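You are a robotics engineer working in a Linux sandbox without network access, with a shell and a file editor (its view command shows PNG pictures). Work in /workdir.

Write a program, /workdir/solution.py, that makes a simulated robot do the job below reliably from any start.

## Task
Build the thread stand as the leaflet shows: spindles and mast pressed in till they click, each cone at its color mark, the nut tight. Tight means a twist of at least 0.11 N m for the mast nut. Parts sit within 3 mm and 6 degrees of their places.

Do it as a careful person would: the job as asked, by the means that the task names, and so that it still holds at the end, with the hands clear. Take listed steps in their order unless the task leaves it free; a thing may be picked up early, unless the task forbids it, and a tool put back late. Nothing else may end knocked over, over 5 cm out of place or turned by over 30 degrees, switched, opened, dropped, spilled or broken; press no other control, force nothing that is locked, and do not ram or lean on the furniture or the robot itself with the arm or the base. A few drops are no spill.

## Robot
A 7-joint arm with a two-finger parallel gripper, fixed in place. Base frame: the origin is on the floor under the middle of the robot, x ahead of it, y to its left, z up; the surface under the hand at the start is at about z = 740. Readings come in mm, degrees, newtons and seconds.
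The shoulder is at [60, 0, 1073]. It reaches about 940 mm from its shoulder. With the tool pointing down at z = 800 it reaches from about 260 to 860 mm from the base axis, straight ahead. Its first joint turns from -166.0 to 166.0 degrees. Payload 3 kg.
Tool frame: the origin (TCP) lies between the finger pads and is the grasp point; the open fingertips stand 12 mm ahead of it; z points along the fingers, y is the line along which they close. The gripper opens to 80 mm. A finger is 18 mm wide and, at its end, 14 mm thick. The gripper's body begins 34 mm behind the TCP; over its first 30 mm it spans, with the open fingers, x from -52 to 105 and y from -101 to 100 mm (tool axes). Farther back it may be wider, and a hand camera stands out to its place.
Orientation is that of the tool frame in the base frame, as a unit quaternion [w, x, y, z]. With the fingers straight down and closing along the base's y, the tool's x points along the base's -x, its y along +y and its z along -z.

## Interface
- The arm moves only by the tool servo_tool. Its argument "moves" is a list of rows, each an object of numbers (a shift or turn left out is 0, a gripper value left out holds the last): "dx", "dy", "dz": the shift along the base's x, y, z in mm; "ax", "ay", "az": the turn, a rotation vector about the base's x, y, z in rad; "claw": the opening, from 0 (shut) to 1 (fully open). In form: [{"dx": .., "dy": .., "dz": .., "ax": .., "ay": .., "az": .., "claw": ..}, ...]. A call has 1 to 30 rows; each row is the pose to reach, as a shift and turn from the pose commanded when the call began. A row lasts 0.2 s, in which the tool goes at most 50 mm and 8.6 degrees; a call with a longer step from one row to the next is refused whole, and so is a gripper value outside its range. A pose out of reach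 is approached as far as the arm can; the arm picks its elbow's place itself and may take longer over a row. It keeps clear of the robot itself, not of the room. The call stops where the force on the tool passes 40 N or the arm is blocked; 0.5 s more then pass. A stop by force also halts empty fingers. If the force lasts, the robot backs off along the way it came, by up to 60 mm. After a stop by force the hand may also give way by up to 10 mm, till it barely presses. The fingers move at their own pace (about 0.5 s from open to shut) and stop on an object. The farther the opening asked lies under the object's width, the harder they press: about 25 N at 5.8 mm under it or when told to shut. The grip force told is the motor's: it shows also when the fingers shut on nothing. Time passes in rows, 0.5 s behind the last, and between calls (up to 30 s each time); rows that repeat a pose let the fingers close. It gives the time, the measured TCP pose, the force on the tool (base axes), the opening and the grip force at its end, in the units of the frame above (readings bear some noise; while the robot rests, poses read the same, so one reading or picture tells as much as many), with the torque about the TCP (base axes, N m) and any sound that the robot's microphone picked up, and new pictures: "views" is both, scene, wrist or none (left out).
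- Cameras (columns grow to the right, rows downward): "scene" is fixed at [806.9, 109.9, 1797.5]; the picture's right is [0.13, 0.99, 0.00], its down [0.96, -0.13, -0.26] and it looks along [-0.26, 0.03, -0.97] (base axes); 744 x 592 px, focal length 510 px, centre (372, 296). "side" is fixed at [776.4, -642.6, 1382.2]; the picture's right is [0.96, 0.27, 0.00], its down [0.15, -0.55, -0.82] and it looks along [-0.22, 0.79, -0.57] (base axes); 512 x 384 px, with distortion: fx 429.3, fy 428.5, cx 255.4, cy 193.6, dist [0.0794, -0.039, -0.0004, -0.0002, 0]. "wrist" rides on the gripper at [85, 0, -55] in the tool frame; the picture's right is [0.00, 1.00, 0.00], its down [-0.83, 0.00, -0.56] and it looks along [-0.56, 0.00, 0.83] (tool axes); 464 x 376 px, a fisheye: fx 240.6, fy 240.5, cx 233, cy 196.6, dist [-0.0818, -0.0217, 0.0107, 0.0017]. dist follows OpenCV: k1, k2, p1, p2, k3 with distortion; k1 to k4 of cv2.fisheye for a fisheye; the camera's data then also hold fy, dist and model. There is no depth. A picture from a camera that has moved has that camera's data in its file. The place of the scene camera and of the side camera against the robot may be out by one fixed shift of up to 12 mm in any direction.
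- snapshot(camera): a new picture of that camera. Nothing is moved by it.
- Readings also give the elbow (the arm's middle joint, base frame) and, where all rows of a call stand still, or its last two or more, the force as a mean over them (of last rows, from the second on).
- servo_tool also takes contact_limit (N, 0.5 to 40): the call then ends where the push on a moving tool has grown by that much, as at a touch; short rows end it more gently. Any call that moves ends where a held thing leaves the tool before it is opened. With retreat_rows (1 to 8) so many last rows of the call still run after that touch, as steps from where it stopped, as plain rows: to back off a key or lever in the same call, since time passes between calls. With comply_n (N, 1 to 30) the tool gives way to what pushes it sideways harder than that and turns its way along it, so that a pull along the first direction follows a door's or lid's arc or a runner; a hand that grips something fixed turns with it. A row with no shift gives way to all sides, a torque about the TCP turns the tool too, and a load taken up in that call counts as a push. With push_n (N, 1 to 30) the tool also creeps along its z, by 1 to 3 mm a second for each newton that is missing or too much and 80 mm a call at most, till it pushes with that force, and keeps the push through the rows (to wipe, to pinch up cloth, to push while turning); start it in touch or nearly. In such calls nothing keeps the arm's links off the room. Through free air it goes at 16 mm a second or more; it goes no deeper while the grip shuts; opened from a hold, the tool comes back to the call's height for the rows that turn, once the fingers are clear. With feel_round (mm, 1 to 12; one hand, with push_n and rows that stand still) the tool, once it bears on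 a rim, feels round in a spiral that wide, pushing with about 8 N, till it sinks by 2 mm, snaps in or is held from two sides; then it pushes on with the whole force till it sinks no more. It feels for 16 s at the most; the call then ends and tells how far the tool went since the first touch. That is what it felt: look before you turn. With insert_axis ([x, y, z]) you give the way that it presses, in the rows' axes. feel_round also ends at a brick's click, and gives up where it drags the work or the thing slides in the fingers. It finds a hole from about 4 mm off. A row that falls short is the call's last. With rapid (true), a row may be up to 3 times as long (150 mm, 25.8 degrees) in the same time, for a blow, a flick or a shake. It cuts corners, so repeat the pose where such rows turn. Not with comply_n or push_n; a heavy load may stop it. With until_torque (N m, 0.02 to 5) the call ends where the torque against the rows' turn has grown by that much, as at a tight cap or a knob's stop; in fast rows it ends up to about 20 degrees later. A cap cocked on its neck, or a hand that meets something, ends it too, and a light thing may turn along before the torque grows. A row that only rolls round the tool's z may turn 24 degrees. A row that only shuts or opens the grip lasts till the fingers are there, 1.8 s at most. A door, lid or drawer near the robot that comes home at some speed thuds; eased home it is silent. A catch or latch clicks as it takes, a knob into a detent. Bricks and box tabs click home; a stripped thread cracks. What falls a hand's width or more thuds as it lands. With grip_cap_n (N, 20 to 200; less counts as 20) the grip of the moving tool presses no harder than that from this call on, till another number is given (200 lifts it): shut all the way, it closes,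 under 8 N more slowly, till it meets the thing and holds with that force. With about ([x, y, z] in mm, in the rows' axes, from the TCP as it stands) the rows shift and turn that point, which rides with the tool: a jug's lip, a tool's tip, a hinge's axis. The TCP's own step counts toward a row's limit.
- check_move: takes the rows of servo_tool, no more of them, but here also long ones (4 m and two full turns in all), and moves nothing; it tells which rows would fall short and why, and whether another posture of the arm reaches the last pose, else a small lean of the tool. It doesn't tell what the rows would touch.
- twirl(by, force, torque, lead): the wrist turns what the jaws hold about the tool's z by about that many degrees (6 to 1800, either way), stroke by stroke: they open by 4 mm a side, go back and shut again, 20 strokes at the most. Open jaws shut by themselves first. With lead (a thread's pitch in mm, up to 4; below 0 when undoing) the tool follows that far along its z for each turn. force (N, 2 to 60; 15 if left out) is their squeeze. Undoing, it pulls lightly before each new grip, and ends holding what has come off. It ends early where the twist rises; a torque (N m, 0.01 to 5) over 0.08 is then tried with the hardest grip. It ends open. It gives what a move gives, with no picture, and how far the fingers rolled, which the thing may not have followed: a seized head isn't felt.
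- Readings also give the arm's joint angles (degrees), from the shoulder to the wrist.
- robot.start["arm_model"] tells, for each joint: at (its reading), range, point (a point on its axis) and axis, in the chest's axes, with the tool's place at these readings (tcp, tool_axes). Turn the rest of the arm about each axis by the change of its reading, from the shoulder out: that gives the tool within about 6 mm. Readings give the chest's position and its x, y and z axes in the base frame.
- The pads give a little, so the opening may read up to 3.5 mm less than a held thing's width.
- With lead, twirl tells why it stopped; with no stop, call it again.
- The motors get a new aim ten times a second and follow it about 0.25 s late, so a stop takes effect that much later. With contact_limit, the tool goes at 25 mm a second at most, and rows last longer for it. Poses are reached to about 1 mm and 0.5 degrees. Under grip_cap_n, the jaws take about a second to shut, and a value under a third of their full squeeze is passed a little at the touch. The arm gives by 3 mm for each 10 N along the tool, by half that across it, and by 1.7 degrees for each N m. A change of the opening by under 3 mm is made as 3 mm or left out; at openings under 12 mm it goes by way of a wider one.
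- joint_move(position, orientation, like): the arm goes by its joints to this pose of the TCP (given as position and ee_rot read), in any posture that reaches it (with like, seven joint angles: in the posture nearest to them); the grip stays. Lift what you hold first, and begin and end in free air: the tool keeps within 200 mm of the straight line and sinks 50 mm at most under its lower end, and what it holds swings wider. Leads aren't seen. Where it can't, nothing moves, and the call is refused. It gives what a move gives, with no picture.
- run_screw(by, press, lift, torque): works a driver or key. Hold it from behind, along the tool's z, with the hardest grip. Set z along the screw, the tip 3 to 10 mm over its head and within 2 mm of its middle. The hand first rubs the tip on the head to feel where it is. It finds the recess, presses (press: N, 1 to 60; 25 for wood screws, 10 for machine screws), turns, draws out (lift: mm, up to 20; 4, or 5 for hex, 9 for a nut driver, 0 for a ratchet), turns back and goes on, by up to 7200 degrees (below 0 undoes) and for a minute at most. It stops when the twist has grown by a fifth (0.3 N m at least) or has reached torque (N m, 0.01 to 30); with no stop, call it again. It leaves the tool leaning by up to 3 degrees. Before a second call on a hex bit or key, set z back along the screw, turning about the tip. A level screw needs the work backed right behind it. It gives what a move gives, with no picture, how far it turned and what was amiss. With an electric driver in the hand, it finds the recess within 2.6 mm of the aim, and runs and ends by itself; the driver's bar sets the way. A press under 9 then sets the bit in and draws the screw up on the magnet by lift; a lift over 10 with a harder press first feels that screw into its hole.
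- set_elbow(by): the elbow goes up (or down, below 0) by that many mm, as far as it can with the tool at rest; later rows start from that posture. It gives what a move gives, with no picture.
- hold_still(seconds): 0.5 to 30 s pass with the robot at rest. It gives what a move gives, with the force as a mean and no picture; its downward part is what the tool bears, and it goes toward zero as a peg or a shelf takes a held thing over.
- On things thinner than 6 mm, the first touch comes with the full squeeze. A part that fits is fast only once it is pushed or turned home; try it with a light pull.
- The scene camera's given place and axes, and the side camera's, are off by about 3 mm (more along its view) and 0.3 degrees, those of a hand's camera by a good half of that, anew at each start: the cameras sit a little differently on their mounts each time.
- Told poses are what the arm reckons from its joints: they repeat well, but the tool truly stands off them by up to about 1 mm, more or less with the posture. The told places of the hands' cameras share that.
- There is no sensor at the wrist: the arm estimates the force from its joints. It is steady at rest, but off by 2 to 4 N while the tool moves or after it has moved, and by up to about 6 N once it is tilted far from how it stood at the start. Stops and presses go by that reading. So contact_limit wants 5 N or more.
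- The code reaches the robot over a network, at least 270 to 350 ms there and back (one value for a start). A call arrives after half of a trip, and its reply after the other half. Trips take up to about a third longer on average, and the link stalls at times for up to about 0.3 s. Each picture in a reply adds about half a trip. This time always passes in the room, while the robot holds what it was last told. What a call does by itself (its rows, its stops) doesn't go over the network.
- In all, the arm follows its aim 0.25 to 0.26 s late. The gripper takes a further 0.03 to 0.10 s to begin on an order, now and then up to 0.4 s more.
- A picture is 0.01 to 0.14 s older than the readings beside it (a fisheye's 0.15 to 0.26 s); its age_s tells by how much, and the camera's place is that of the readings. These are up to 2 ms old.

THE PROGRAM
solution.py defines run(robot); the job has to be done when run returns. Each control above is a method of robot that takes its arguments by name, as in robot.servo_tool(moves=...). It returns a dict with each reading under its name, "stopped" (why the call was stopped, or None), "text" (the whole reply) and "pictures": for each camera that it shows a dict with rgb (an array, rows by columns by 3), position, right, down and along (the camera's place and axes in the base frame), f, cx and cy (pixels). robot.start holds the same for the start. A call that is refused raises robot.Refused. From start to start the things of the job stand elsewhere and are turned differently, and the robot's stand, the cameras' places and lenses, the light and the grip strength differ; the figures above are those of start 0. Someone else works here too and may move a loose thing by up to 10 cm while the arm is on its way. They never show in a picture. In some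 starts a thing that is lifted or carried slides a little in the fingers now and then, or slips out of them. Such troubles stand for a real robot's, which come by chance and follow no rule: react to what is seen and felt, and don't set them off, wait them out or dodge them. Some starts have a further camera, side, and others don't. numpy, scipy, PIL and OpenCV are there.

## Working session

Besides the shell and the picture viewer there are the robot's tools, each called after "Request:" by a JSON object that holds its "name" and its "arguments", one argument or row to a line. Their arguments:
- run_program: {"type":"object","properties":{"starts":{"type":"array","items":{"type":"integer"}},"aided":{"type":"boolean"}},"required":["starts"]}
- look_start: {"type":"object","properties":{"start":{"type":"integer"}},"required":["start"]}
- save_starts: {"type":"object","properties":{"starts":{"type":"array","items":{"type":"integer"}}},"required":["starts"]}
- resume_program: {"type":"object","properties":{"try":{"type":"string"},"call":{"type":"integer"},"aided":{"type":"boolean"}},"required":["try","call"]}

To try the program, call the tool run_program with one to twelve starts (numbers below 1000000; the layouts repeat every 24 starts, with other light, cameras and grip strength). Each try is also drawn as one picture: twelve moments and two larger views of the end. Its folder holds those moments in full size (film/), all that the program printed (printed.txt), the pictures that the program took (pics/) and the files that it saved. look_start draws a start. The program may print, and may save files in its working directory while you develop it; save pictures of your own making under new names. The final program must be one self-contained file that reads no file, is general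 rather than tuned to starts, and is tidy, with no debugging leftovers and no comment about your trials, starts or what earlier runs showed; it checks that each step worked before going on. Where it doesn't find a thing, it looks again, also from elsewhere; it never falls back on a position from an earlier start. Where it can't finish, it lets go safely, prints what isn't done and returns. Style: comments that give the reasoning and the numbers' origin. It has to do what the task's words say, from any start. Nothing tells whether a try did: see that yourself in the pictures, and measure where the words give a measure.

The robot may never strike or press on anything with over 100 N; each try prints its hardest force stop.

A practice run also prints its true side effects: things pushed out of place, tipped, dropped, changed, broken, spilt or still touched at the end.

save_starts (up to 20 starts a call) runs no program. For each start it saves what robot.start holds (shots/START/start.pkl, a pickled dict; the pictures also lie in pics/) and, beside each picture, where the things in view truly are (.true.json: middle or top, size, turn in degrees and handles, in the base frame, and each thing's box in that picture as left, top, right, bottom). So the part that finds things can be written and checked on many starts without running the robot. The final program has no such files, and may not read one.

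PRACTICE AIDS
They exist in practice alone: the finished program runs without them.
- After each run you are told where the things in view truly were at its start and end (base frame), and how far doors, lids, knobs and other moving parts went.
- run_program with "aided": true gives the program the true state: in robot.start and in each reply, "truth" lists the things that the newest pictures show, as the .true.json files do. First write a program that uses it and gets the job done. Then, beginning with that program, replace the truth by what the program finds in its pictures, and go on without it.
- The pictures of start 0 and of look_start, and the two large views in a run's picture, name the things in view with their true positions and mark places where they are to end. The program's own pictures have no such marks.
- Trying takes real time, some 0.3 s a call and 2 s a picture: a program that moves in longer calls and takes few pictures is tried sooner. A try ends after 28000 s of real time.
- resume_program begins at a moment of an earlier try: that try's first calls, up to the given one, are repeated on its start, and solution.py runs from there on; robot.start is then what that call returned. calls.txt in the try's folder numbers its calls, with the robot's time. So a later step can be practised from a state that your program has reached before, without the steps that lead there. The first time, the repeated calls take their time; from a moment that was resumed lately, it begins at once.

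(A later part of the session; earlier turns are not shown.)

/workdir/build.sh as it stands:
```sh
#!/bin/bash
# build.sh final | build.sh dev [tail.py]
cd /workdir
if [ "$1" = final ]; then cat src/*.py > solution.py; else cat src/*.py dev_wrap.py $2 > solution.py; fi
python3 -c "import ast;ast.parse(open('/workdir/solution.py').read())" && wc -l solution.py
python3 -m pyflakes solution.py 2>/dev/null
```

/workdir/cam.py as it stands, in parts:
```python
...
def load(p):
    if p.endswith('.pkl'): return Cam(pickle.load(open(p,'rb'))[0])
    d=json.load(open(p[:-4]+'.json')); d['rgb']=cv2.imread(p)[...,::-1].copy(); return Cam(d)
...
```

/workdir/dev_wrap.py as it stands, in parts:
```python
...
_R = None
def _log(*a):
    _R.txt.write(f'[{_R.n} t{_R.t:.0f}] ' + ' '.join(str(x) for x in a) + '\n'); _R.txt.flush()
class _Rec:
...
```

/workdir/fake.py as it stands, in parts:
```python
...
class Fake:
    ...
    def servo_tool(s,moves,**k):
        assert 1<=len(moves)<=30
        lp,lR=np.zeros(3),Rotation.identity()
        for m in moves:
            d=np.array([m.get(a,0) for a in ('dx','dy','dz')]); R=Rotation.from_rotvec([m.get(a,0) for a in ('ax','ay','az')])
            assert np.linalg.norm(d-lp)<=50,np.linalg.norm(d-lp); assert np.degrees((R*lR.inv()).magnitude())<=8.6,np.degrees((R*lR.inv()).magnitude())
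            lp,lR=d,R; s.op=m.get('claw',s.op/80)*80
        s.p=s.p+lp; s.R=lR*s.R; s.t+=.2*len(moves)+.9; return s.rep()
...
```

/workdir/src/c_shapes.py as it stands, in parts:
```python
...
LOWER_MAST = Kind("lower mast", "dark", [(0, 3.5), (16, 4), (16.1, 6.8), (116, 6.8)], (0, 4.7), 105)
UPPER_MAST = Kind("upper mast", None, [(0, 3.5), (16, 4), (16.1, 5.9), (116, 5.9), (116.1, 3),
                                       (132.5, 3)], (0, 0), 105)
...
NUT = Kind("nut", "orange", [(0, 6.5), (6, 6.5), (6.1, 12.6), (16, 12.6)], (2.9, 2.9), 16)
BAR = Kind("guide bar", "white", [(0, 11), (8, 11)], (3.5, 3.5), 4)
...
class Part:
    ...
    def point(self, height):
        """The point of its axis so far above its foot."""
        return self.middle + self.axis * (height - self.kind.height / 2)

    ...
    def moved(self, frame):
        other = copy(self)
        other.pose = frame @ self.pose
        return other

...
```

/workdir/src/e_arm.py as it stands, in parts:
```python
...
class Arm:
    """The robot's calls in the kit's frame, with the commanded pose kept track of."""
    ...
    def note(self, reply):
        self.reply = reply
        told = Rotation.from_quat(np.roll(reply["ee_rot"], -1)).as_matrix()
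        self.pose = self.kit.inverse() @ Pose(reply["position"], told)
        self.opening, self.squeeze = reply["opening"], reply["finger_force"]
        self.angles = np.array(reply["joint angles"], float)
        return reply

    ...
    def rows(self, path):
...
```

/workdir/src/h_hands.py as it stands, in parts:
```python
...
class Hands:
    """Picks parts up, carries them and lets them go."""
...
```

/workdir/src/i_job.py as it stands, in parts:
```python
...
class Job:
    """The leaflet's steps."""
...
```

Request:
{"name": "resume_program", "arguments": {
  "try": "038_start165",
  "call": 490
}}

```text
start 165: the program ran to its end; ended at 1046 s after 117 calls; force stops 0; side effects: none; picture: runs/040_start165/film.png
truly, at the start (base frame, mm): foam pad middle [27.0, 429.0, 751.0], turned 124.0 degrees; cone holder middle [-73.0, 605.0, 768.0], turned 37.0 degrees; yellow thread cone middle [683.0, 538.0, 802.0], turned 43.0 degrees; foam pad middle [128.0, 569.0, 753.0], turned 175.0 degrees; cone holder middle [256.0, 479.0, 768.0], turned 29.0 degrees; green thread cone middle [565.0, 667.0, 802.0], turned 0.0 degrees; foam pad middle [156.0, 428.0, 751.0], turned 175.0 degrees; cone holder middle [359.0, 449.0, 768.0], turned 83.0 degrees; red thread cone middle [565.0, 562.0, 802.0], turned 0.0 degrees; foam pad middle [120.0, 645.0, 753.0], turned 34.0 degrees; cone holder middle [486.0, 499.0, 768.0], turned -83.0 degrees; blue thread cone middle [700.0, 642.0, 802.0], turned -13.0 degrees; thread guide bar middle [330.0, 722.0, 765.0], turned 0.0 degrees; spindle middle [-55.0, 712.0, 794.0], turned 0.0 degrees; spindle middle [-15.0, 712.0, 794.0], turned 0.0 degrees; spindle middle [25.0, 712.0, 794.0], turned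 0.0 degrees
truly, at the end (base frame, mm): foam pad middle [367.0, 594.0, 775.0], turned 84.0 degrees; cone holder middle [218.0, 596.0, 799.0], turned -7.0 degrees; yellow thread cone middle [218.0, 596.0, 833.0], turned 70.0 degrees; foam pad middle [293.0, 594.0, 775.0], turned 158.0 degrees; cone holder middle [368.0, 594.0, 799.0], turned -28.0 degrees; green thread cone middle [292.0, 595.0, 833.0], turned 132.0 degrees; foam pad middle [442.0, 594.0, 775.0], turned 121.0 degrees; cone holder middle [292.0, 595.0, 799.0], turned 84.0 degrees; red thread cone middle [368.0, 593.0, 833.0], turned -1.0 degrees; foam pad middle [218.0, 595.0, 775.0], turned 62.0 degrees; cone holder middle [442.0, 595.0, 799.0], turned -98.0 degrees; blue thread cone middle [441.0, 595.0, 833.0], turned -69.0 degrees; thread guide bar middle [331.0, 640.0, 975.0], turned 0.0 degrees; spindle middle [443.0, 595.0, 800.0], turned -47.0 degrees; spindle middle [368.0, 595.0, 800.0], turned -31.0 degrees; spindle middle [293.0, 595.0, 800.0], turned -31.0 degrees
The thread stand is built.
calls 607 time 1046 real 630
```

```bash
cd /workdir; cat dev_wrap.py | head -120
```

```text
# ============================================================ development wrapper (not in the final file)
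import pickle as _pk, time as _tm, traceback as _tb
np.set_printoptions(precision=1, suppress=True, linewidth=200)
_R = None
def _log(*a):
    _R.txt.write(f'[{_R.n} t{_R.t:.0f}] ' + ' '.join(str(x) for x in a) + '\n'); _R.txt.flush()
class _Rec:
    def __init__(s, robot):
        global _R; _R = s
        s._r = robot; s.start = robot.start; s.Refused = robot.Refused; s.n = 0; s.t0 = _tm.time(); s.t = 0
        s.f = open('log.pkl', 'wb'); s.txt = open('log.txt', 'w'); s.truth = robot.start.get('truth', [])
        s.save('start', {}, robot.start)
    def save(s, name, kw, r):
        r = dict(r)
        if r.get('pictures'):
            r['pictures'] = {k: dict(v, rgb=cv2.imencode('.jpg', v['rgb'][..., ::-1], [cv2.IMWRITE_JPEG_QUALITY, 97])[1]) for k, v in r['pictures'].items()}
        _pk.dump((name, kw, r), s.f); s.f.flush()
    def __getattr__(s, name):
        def call(**kw):
            if hasattr(s, 'job'): _pk.dump(('state', _state(s.job), {}), s.f)
            try:
                r = getattr(s._r, name)(**kw)
            except s._r.Refused as e:
                s.save(name, kw, dict(refused=str(e))); _log('REFUSED', name, e); raise
            s.n += 1; s.t = r.get('time', s.t); s.truth = r.get('truth', s.truth)
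            s.save(name, kw, r)
            extra = [l[:110] for l in r['text'].splitlines() if l.startswith(('heard', 'stopped', 'the tool went', 'fingers rolled')) or 'out of reach' in l]
            opts = {k: v for k, v in kw.items() if k not in ('moves', 'camera', 'insert_axis')}
            if name != 'check_move' and (extra or opts):
                _log('   ', name, opts, 'z', round(r['position'][2], 1), 'F', np.array(r['force']), 'op', r['opening'], [e.split(';')[0].replace('the force on the tool changed by as much as was asked', 'touch') for e in extra])
            return r
        return call
def _d(p):
    return None if p is None else f'{p.kind.name} {p.middle} T{p.tilt:.1f}/{bearing(p.axis):.0f}' + (f' yaw {bearing(p.pose.axes[:,0]):.1f}' if p.kind is BAR else '')
def _plain(p): return (p.kind.name, p.pose.origin, p.pose.axes)
def _state(j):
    a, sp = j.arm, j.space
    return dict(n=_R.n, kit=(a.kit.origin, a.kit.axes), mount=a.mount, white=a.white, aim=(a.aim.origin, a.aim.axes), things=[_plain(t) for t in sp.loose], width=j.hands.width,
                load=sp.load and _plain(sp.load), nleft=len(j.left or ()), lost=j.lost and _plain(j.lost), squash=sp.load and sp.load.squash, has_lain=j.has_lain)
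def _true(arm, p):
    key = {'foam pad': 'foam pad', 'cone holder': 'cone holder', 'spindle': 'spindle', 'guide bar': 'guide bar'}.get(p.kind.name, p.kind.name.replace(' cone', ' thread'))
    c = [(arm.kit.into(np.array(t['centre'], float)) - p.middle, t['tilt']) for t in _R.truth if key in t['name']]
    c = [x for x in c if length(x[0]) < 25]
    return 'true-est %s T%s' % min(c, key=lambda x: length(x[0])) if c else ''
def _tag(name, eyes, part):
    a = eyes.arm
    _pk.dump(('tag', dict(name=name, n=_R.n, kit=(a.kit.origin, a.kit.axes), mount=a.mount, white=a.white, tool=(a.pose.origin, a.pose.axes), opening=a.opening,
                          part=part and _plain(part), things=[_plain(t) for t in eyes.space.loose + eyes.space.built]), {}), _R.f)
def _wrap(cls, name, after):
    old = getattr(cls, name)
    def new(self, *a, **k):
        pre = self.space.load if hasattr(self, 'space') else None
        try: r = old(self, *a, **k)
        except Failed as e:
            _log(name, 'FAILED', type(e).__name__, e, *[_d(x) for x in a if isinstance(x, Part)]); raise
        after(self, r, pre, *a); return r
    setattr(cls, name, new)
_look = Arm.look
def _look2(self, camera='wrist'):
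    v = _look(self, camera); _R.view = v
    if hasattr(_R, 'job') and camera == 'wrist':
        sp = _R.job.space; _tag('look', _R.job.eyes, sp.load and sp.load.moved(self.pose))
    return v
Arm.look = _look2
def _sc(self, p): return round(float(likeness([_R.view], p, self.space.covers(p))[0]), 2)
_wrap(Eyes, 'find_kit', lambda s, r, pre, *a: _log('kit', s.arm.kit.origin, round(bearing(s.arm.kit.axes[:, 0]), 1), s.arm.mount.round(2).tolist(), 'shoulder', s.arm.shoulder))
_wrap(Eyes, 'read_marks', lambda s, r, pre: _log('marks', r))
_wrap(Eyes, 'find_rods', lambda s, r, pre: _log('rods', [_d(p) for p in s.space.loose]))
_wrap(Eyes, 'new_parts', lambda s, r, pre, v, a, k, c=1, m=(): _log('noted', k.name, [_d(p).replace(k.name, '') + ' ' + _true(s.arm, p) * (c == 1) for p in r]))
_wrap(Eyes, 'look_at', lambda s, r, pre, p, h: _log('look_at', _d(r[0]), 'L', _sc(s, r[0]), 'was', p.middle - r[0].middle, _true(s.arm, r[0])))
_wrap(Eyes, 'look_again', lambda s, r, pre, p, v: _log('look_again', _d(r), 'L', _sc(s, r), 'was', p.middle - r.middle, _true(s.arm, r)))
def _cl(s, r, pre):
    n = s.space.load; h = n.moved(s.arm.pose)
    _log('check_load', n.kind.name, 'L', _sc(s, pre.moved(s.arm.pose)), '->', _sc(s, h), 'shift', n.point(n.kind.grip) - pre.point(n.kind.grip), 'foot', n.point(0) - pre.point(0), 'turn', turn_between(pre.pose.axes, n.pose.axes), _true(s.arm, h))
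_wrap(Eyes, 'check_load', _cl)
_dragged = dragged
def dragged(views, slab, covers):
    m = _dragged(views, slab, covers)
    if m is not None: _log('DRAGGED', slab.kind.name, m.out(slab.middle) - slab.middle, round(bearing(m.axes[:, 0]), 1))
    return m
_wrap(Space, 'unwind', lambda s, r, pre: _log('UNWIND', r, s.arm.angles))
_wrap(Eyes, 'at_seat', lambda s, r, pre, t: _log('at_seat', t.kind.name, r and round((r.middle - t.part.middle)[2], 1), 'L', _sc(s, t.part), _true(s.arm, t.part)))
def _hl(p): h, l = heading_and_lean(p.axes); return f'head {h:.0f} lean {length(l):.0f}'
_wrap(Hands, 'take', lambda s, r, pre, p, seat: _log('TOOK', p.kind.name, _hl(s.arm.pose), 'slant', round(slant_of(s.space.load, np.eye(3))), 'op', s.arm.opening, s.arm.squeeze, 'load', s.space.load.point(p.kind.grip)))
_wrap(Hands, 'bring', lambda s, r, pre, t, *a: _log('brought', t.kind.name, r and (_hl(r[0]), 'goal z', round(r[0].origin[2], 1), 'short', r[1], 'off', (s.arm.pose.origin - r[0].origin)[:2])))
_wrap(Hands, 'make_room', lambda s, r, pre, p: _log('MADE ROOM'))
_wrap(Hands, 'set_down', lambda s, r, pre: _log('SET DOWN', _d(s.space.loose[-1]), _hl(s.arm.pose)))
_wrap(Eyes, 'search', lambda s, r, *a: _log('SEARCH', r and _d(s.space.loose[-1])))
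_wrap(Job, 'fit', lambda s, r, pre, t, *a: _log('BUILT' if r else 'not built', t.kind.name, '\n'))
def run(robot):
    robot = _Rec(robot); robot.job = job = Job(robot)
    try: job.run()
    except Exception:
        _log(_tb.format_exc()); print(_tb.format_exc()[-700:])
    print('calls', robot.n, 'time', round(robot.t), 'real', round(_tm.time() - robot.t0))
```

```bash
cd /workdir; cat > tail_inj2.py <<'EOF'

# ---- practice only: the whole job, with carried parts let fall at random
import random as _rnd
_follow = Arm.follow
_INJ = dict(todo=None, out=[])
def _follow2(self, path, opening=None, **options):
    sp = _R.job.space
    if _INJ['todo'] is not None and sp.load is not None and len(path) >= 5 and not options and opening is None:
        n = min(len(path), 30) - 3
        if _INJ['todo'] >= n:
            _INJ['todo'] -= n
        else:
            k = _INJ['todo'] + 1; _INJ['todo'] = None
            part = path[:k + 2]; rows = self.rows(part)
            rows[k]['claw'] = min(1.0, (_R.job.hands.width + 7) / 80)
            self.note(self.robot.servo_tool(moves=rows)); self.aim = part[-1]
            h = sp.load.moved(path[k - 1]); _log('DROP', h.kind.name, 'row', k, 'of', len(path), 'foot', h.point(0), 'way', path[k].origin - path[k - 1].origin)
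            _INJ['out'].append(h.kind.name.split()[-1])
            return 'the held thing left the tool'
    return _follow(self, path, opening, **options)
Arm.follow = _follow2
_take = Hands.take
def _take2(self, part, seat):
    _INJ['todo'] = None
    _take(self, part, seat)
    p = 0.4 if part.kind in (BAR, NUT, UPPER_MAST, LOWER_MAST) else 0.17
    _INJ['todo'] = _INJ['rnd'].randint(0, 12) if _INJ['rnd'].random() < p else None
Hands.take = _take2
def run(robot):
    robot = _Rec(robot); robot.job = job = Job(robot)
    import builtins; pr = builtins.print; said = []
    globals()['print'] = lambda *a: (_log(*a), said.append(' '.join(map(str, a))))
    seed = int(abs(robot.start['position'][0]) * 10 + robot.start['pictures']['scene']['rgb'].sum()) % 100003
    _INJ['rnd'] = _rnd.Random(seed)
    try:
        job.run()
    except Exception:
        _log(_tb.format_exc()); pr(_tb.format_exc()[-300:])
    pr('drops', ' '.join(_INJ['out']), '|', ' '.join(s for s in said if s[0].isupper())[:150], 'time', round(robot.t), 'real', round(_tm.time() - robot.t0))
EOF
./build.sh dev tail_inj2.py; cp -r src src_041; cat src/e_arm.py | sed -n 95,299p
```

```text
2953 solution.py

    @property
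    def wound_up(self):
        """Whether the wrist has come near or through its straight position (joint 6 at 0).

        There joints 5 and 7 swing far round, and rows may not get them back.
        """
        return abs(self.angles[4]) > 70 or self.angles[5] < 15

    def joint_path(self, goal):
        """The tool's poses as the joints go evenly to their plain posture at the goal."""
        plain = self.joints.solve([self.kit @ goal])[1][0]
        angles = np.linspace(np.radians(self.angles), plain, 20)
        return [self.kit.inverse() @ Pose(*pose) for pose in zip(*self.joints.forward(angles)[2:])]

    def go_by_joints(self, goal):
        told = self.kit @ goal
        self.note(self.robot.joint_move(
            position=told.origin.tolist(),
            orientation=np.roll(Rotation.from_matrix(told.axes).as_quat(), 1).tolist(),
            like=np.degrees(self.joints.solve([told])[1][0]).tolist()))
        self.aim = self.pose

    def look(self, camera="wrist"):
        picture = self.robot.snapshot(camera=camera)["pictures"][camera]
        if camera != "wrist":
            return View(picture, self.kit)
        view = View(picture, self.kit, self.mount, self.white)
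        fingers, body, _ = hand_blocks(self.opening, self.pose)
        view.hand, view.tool = fingers + body[:3], self.pose
        return view

    def rows(self, path):
        rows, last = [], np.zeros(3)
        for pose in path:
            # Past half a turn the vector has to grow on, or check_move goes the other way round.
            short = turn_between(self.aim.axes, pose.axes)
            last = min(short, short - 360 * unit(short), key=lambda way: length(way - last))
            row = np.array([pose.origin - self.aim.origin, np.radians(last)]) @ self.kit.axes.T
            rows.append(dict(zip(("dx", "dy", "dz", "ax", "ay", "az"), row.ravel().tolist())))
        return rows

    def could_follow(self, path):
        """Asks the robot, which knows its own body and present posture."""
        some = [path[i] for i in np.unique(np.linspace(0, len(path) - 1, 16).round().astype(int))]
        try:
            return "fall short" not in self.robot.check_move(moves=self.rows(some))["text"]
        except self.robot.Refused:
            return False

    def follow(self, path, opening=None, **options):
        """Runs the poses as rows. Gives why it stopped, or None."""
        for first in range(0, len(path), 30):
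            part = path[first:first + 30]
            rows = self.rows(part)
            if opening is not None:
                rows[0]["claw"] = float(np.clip(opening / 80, 0, 1))
            try:
                reply = self.note(self.robot.servo_tool(moves=rows, **options))
            except self.robot.Refused as refusal:
                raise Failed(f"a move was refused ({refusal})") from None
            stopped = reply["stopped"]
            if not stopped and "out of reach" in reply["text"]:
                stopped = "out of reach"
            self.aim = self.pose if stopped else part[-1]
            if stopped:
                return stopped
        return None

    def move(self, path, opening=None):
        """A move through free air, which has to arrive."""
        stopped = self.follow(path + path[-1:], opening)
        if stopped and "left the tool" in stopped:
            raise Slipped("it slipped out of the fingers")
        if stopped:
            raise Failed("the arm was stopped: " + stopped)
        if length(self.reply["force"]) > 14:        # in free air it reads up to 6 N on each axis
            self.aim = self.pose
            raise Failed("the hand has met something")
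        # Poses are reached to about 1 mm and 0.5 degrees. More than that is left over from
        # a push, which has moved the commanded pose.
        if self.misses(path[-1]) > 1.3:
            self.aim = self.pose
            self.follow(line(self.aim, path[-1], self.CAREFUL) + path[-1:])
            if self.misses(path[-1]) > 4:
                self.aim = self.pose
                raise Failed("the arm fell short of its pose")

    def misses(self, goal):
        return max(length(self.pose.origin - goal.origin),
                   1.5 * length(turn_between(self.pose.axes, goal.axes)))

    def above(self, goal):
        return self.pose.origin[2] - goal.origin[2]

    def go(self, goal, speed=CAREFUL, opening=None):
        self.move(line(self.aim, goal, speed), opening)

    def circle(self, pivot, angle, speed=CAREFUL):
        """Turns the hand about an upright axis, counterclockwise as seen from above."""
        start = self.aim
        self.move(paced(lambda share: start.turned(share * angle * UP, pivot), speed))

    def feel(self, goal, limit, speed=SLOW):
        """Goes straight toward the goal till the push grows by limit (N). True at a touch."""
        start = self.aim
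        way = unit(goal.origin - start.origin)
        # A stop comes 0.25 s late, so the last 6 mm, where a touch is likeliest, go slowly.
        near = between(goal, start, min(1.0, 6 / (length(goal.origin - start.origin) + 1e-9)))
        stopped = self.follow(line(start, near, speed) + line(near, goal, min(speed, 2.0)),
                              contact_limit=limit)
        if stopped and "left the tool" in stopped:
            raise Slipped("it slipped out of the fingers")
        if stopped:     # the command stays on the row's line
            self.aim = start.shifted(way * (way @ (self.pose.origin - start.origin)))
        return bool(stopped)

    def lower(self, goal, limit, enough, speed=SLOW):
        """Feels its way down till it is within enough of the goal. False if something bears it up.

        A mere brush stops the arm, too, so it goes on for as long as it gains.
        """
        gained = np.inf
        while self.above(goal) > enough and gained > 1.5:
            before = self.above(goal)
            self.feel(goal, limit, speed)
            gained = before - self.above(goal)
        return self.above(goal) <= enough

    def feel_round(self, push):
        """Seeks the hole in a spiral, as far round as the robot can find it, and pushes down."""
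        self.follow([self.aim] * 3, push_n=push, feel_round=4, insert_axis=[0, 0, -1])
        self.aim = self.pose

    def grip(self, opening):
        return self.follow([self.aim] * 2, opening)

    @property
    def clicked(self):
        """Whether a catch was heard to take during the last call."""
        return any(sound in row for row in self.reply["text"].splitlines()
                   if row.startswith("heard") for sound in ("snap", "click"))


def paced(pose_at, speed, pieces=12):
    """Rows along a path (a pose for each share from 0 to 1), with a gentle start and end."""
    shares = np.linspace(0, 1, pieces + 1)
    poses = [pose_at(s) for s in shares]
    turn_rate = min(8.0, 1.0 + speed / 5)       # degrees a row; 8.6 are allowed
    effort = np.cumsum([0] + [max(length(b.origin - a.origin) / speed, 1e-6,
                                  length(turn_between(a.axes, b.axes)) / turn_rate)
                              for a, b in zip(poses, poses[1:])])
    steps = np.ones(int(np.ceil(effort[-1])))
    if len(steps) > 1 and speed > Arm.CAREFUL / 2:
        steps = np.r_[0.5, steps[1:], 0.5]
    efforts = steps.cumsum() / steps.sum() * effort[-1]
    return [pose_at(share) for share in np.interp(efforts, effort, shares)]


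def between(start, goal, share):
    return Pose(start.origin + share * (goal.origin - start.origin),
                turn(share * turn_between(start.axes, goal.axes)) @ start.axes)


def line(start, goal, speed):
    return paced(lambda share: between(start, goal, share), speed, 1)


def chain(poses, speed):
    """Rows through poses that lie close together."""
    def pose_at(share):
        i = min(int(share * pieces), pieces - 1)
        return between(poses[i], poses[i + 1], share * pieces - i)

    pieces = len(poses) - 1
    return paced(pose_at, speed, pieces)


def posture(pose, shoulder):
    """How the hand is turned and leans, seen along the arm."""
    side = bearing(pose.origin - shoulder)
    heading, lean = heading_and_lean(pose.axes)
    # The last joint lets the hand face from 119 degrees right to 209 left of the arm.
    return np.r_[wrap(heading - side, 45), turn(-side * UP) @ lean]


def pose_in(posture, place, shoulder):
    side = turn(UP * bearing(place - shoulder))
    return Pose(place, side @ turn(posture[1:]) @ hand_down(posture[0]))


def arc(start, goal, shoulder, speed):
    """Rows that swing round the shoulder, turning the hand the way that its last joint can."""
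    def polar(pose, near):
        offset = pose.origin - shoulder
        return np.r_[wrap(bearing(offset), near), length(offset[:2]), offset[2],
                     posture(pose, shoulder)]

    def pose_at(share):
        now = a + share * (b - a)
        return pose_in(now[3:], shoulder + now[1] * compass(now[0]) + now[2] * UP, shoulder)

    a = polar(start, 0)
    b = polar(goal, a[0])
    return paced(pose_at, speed)
```

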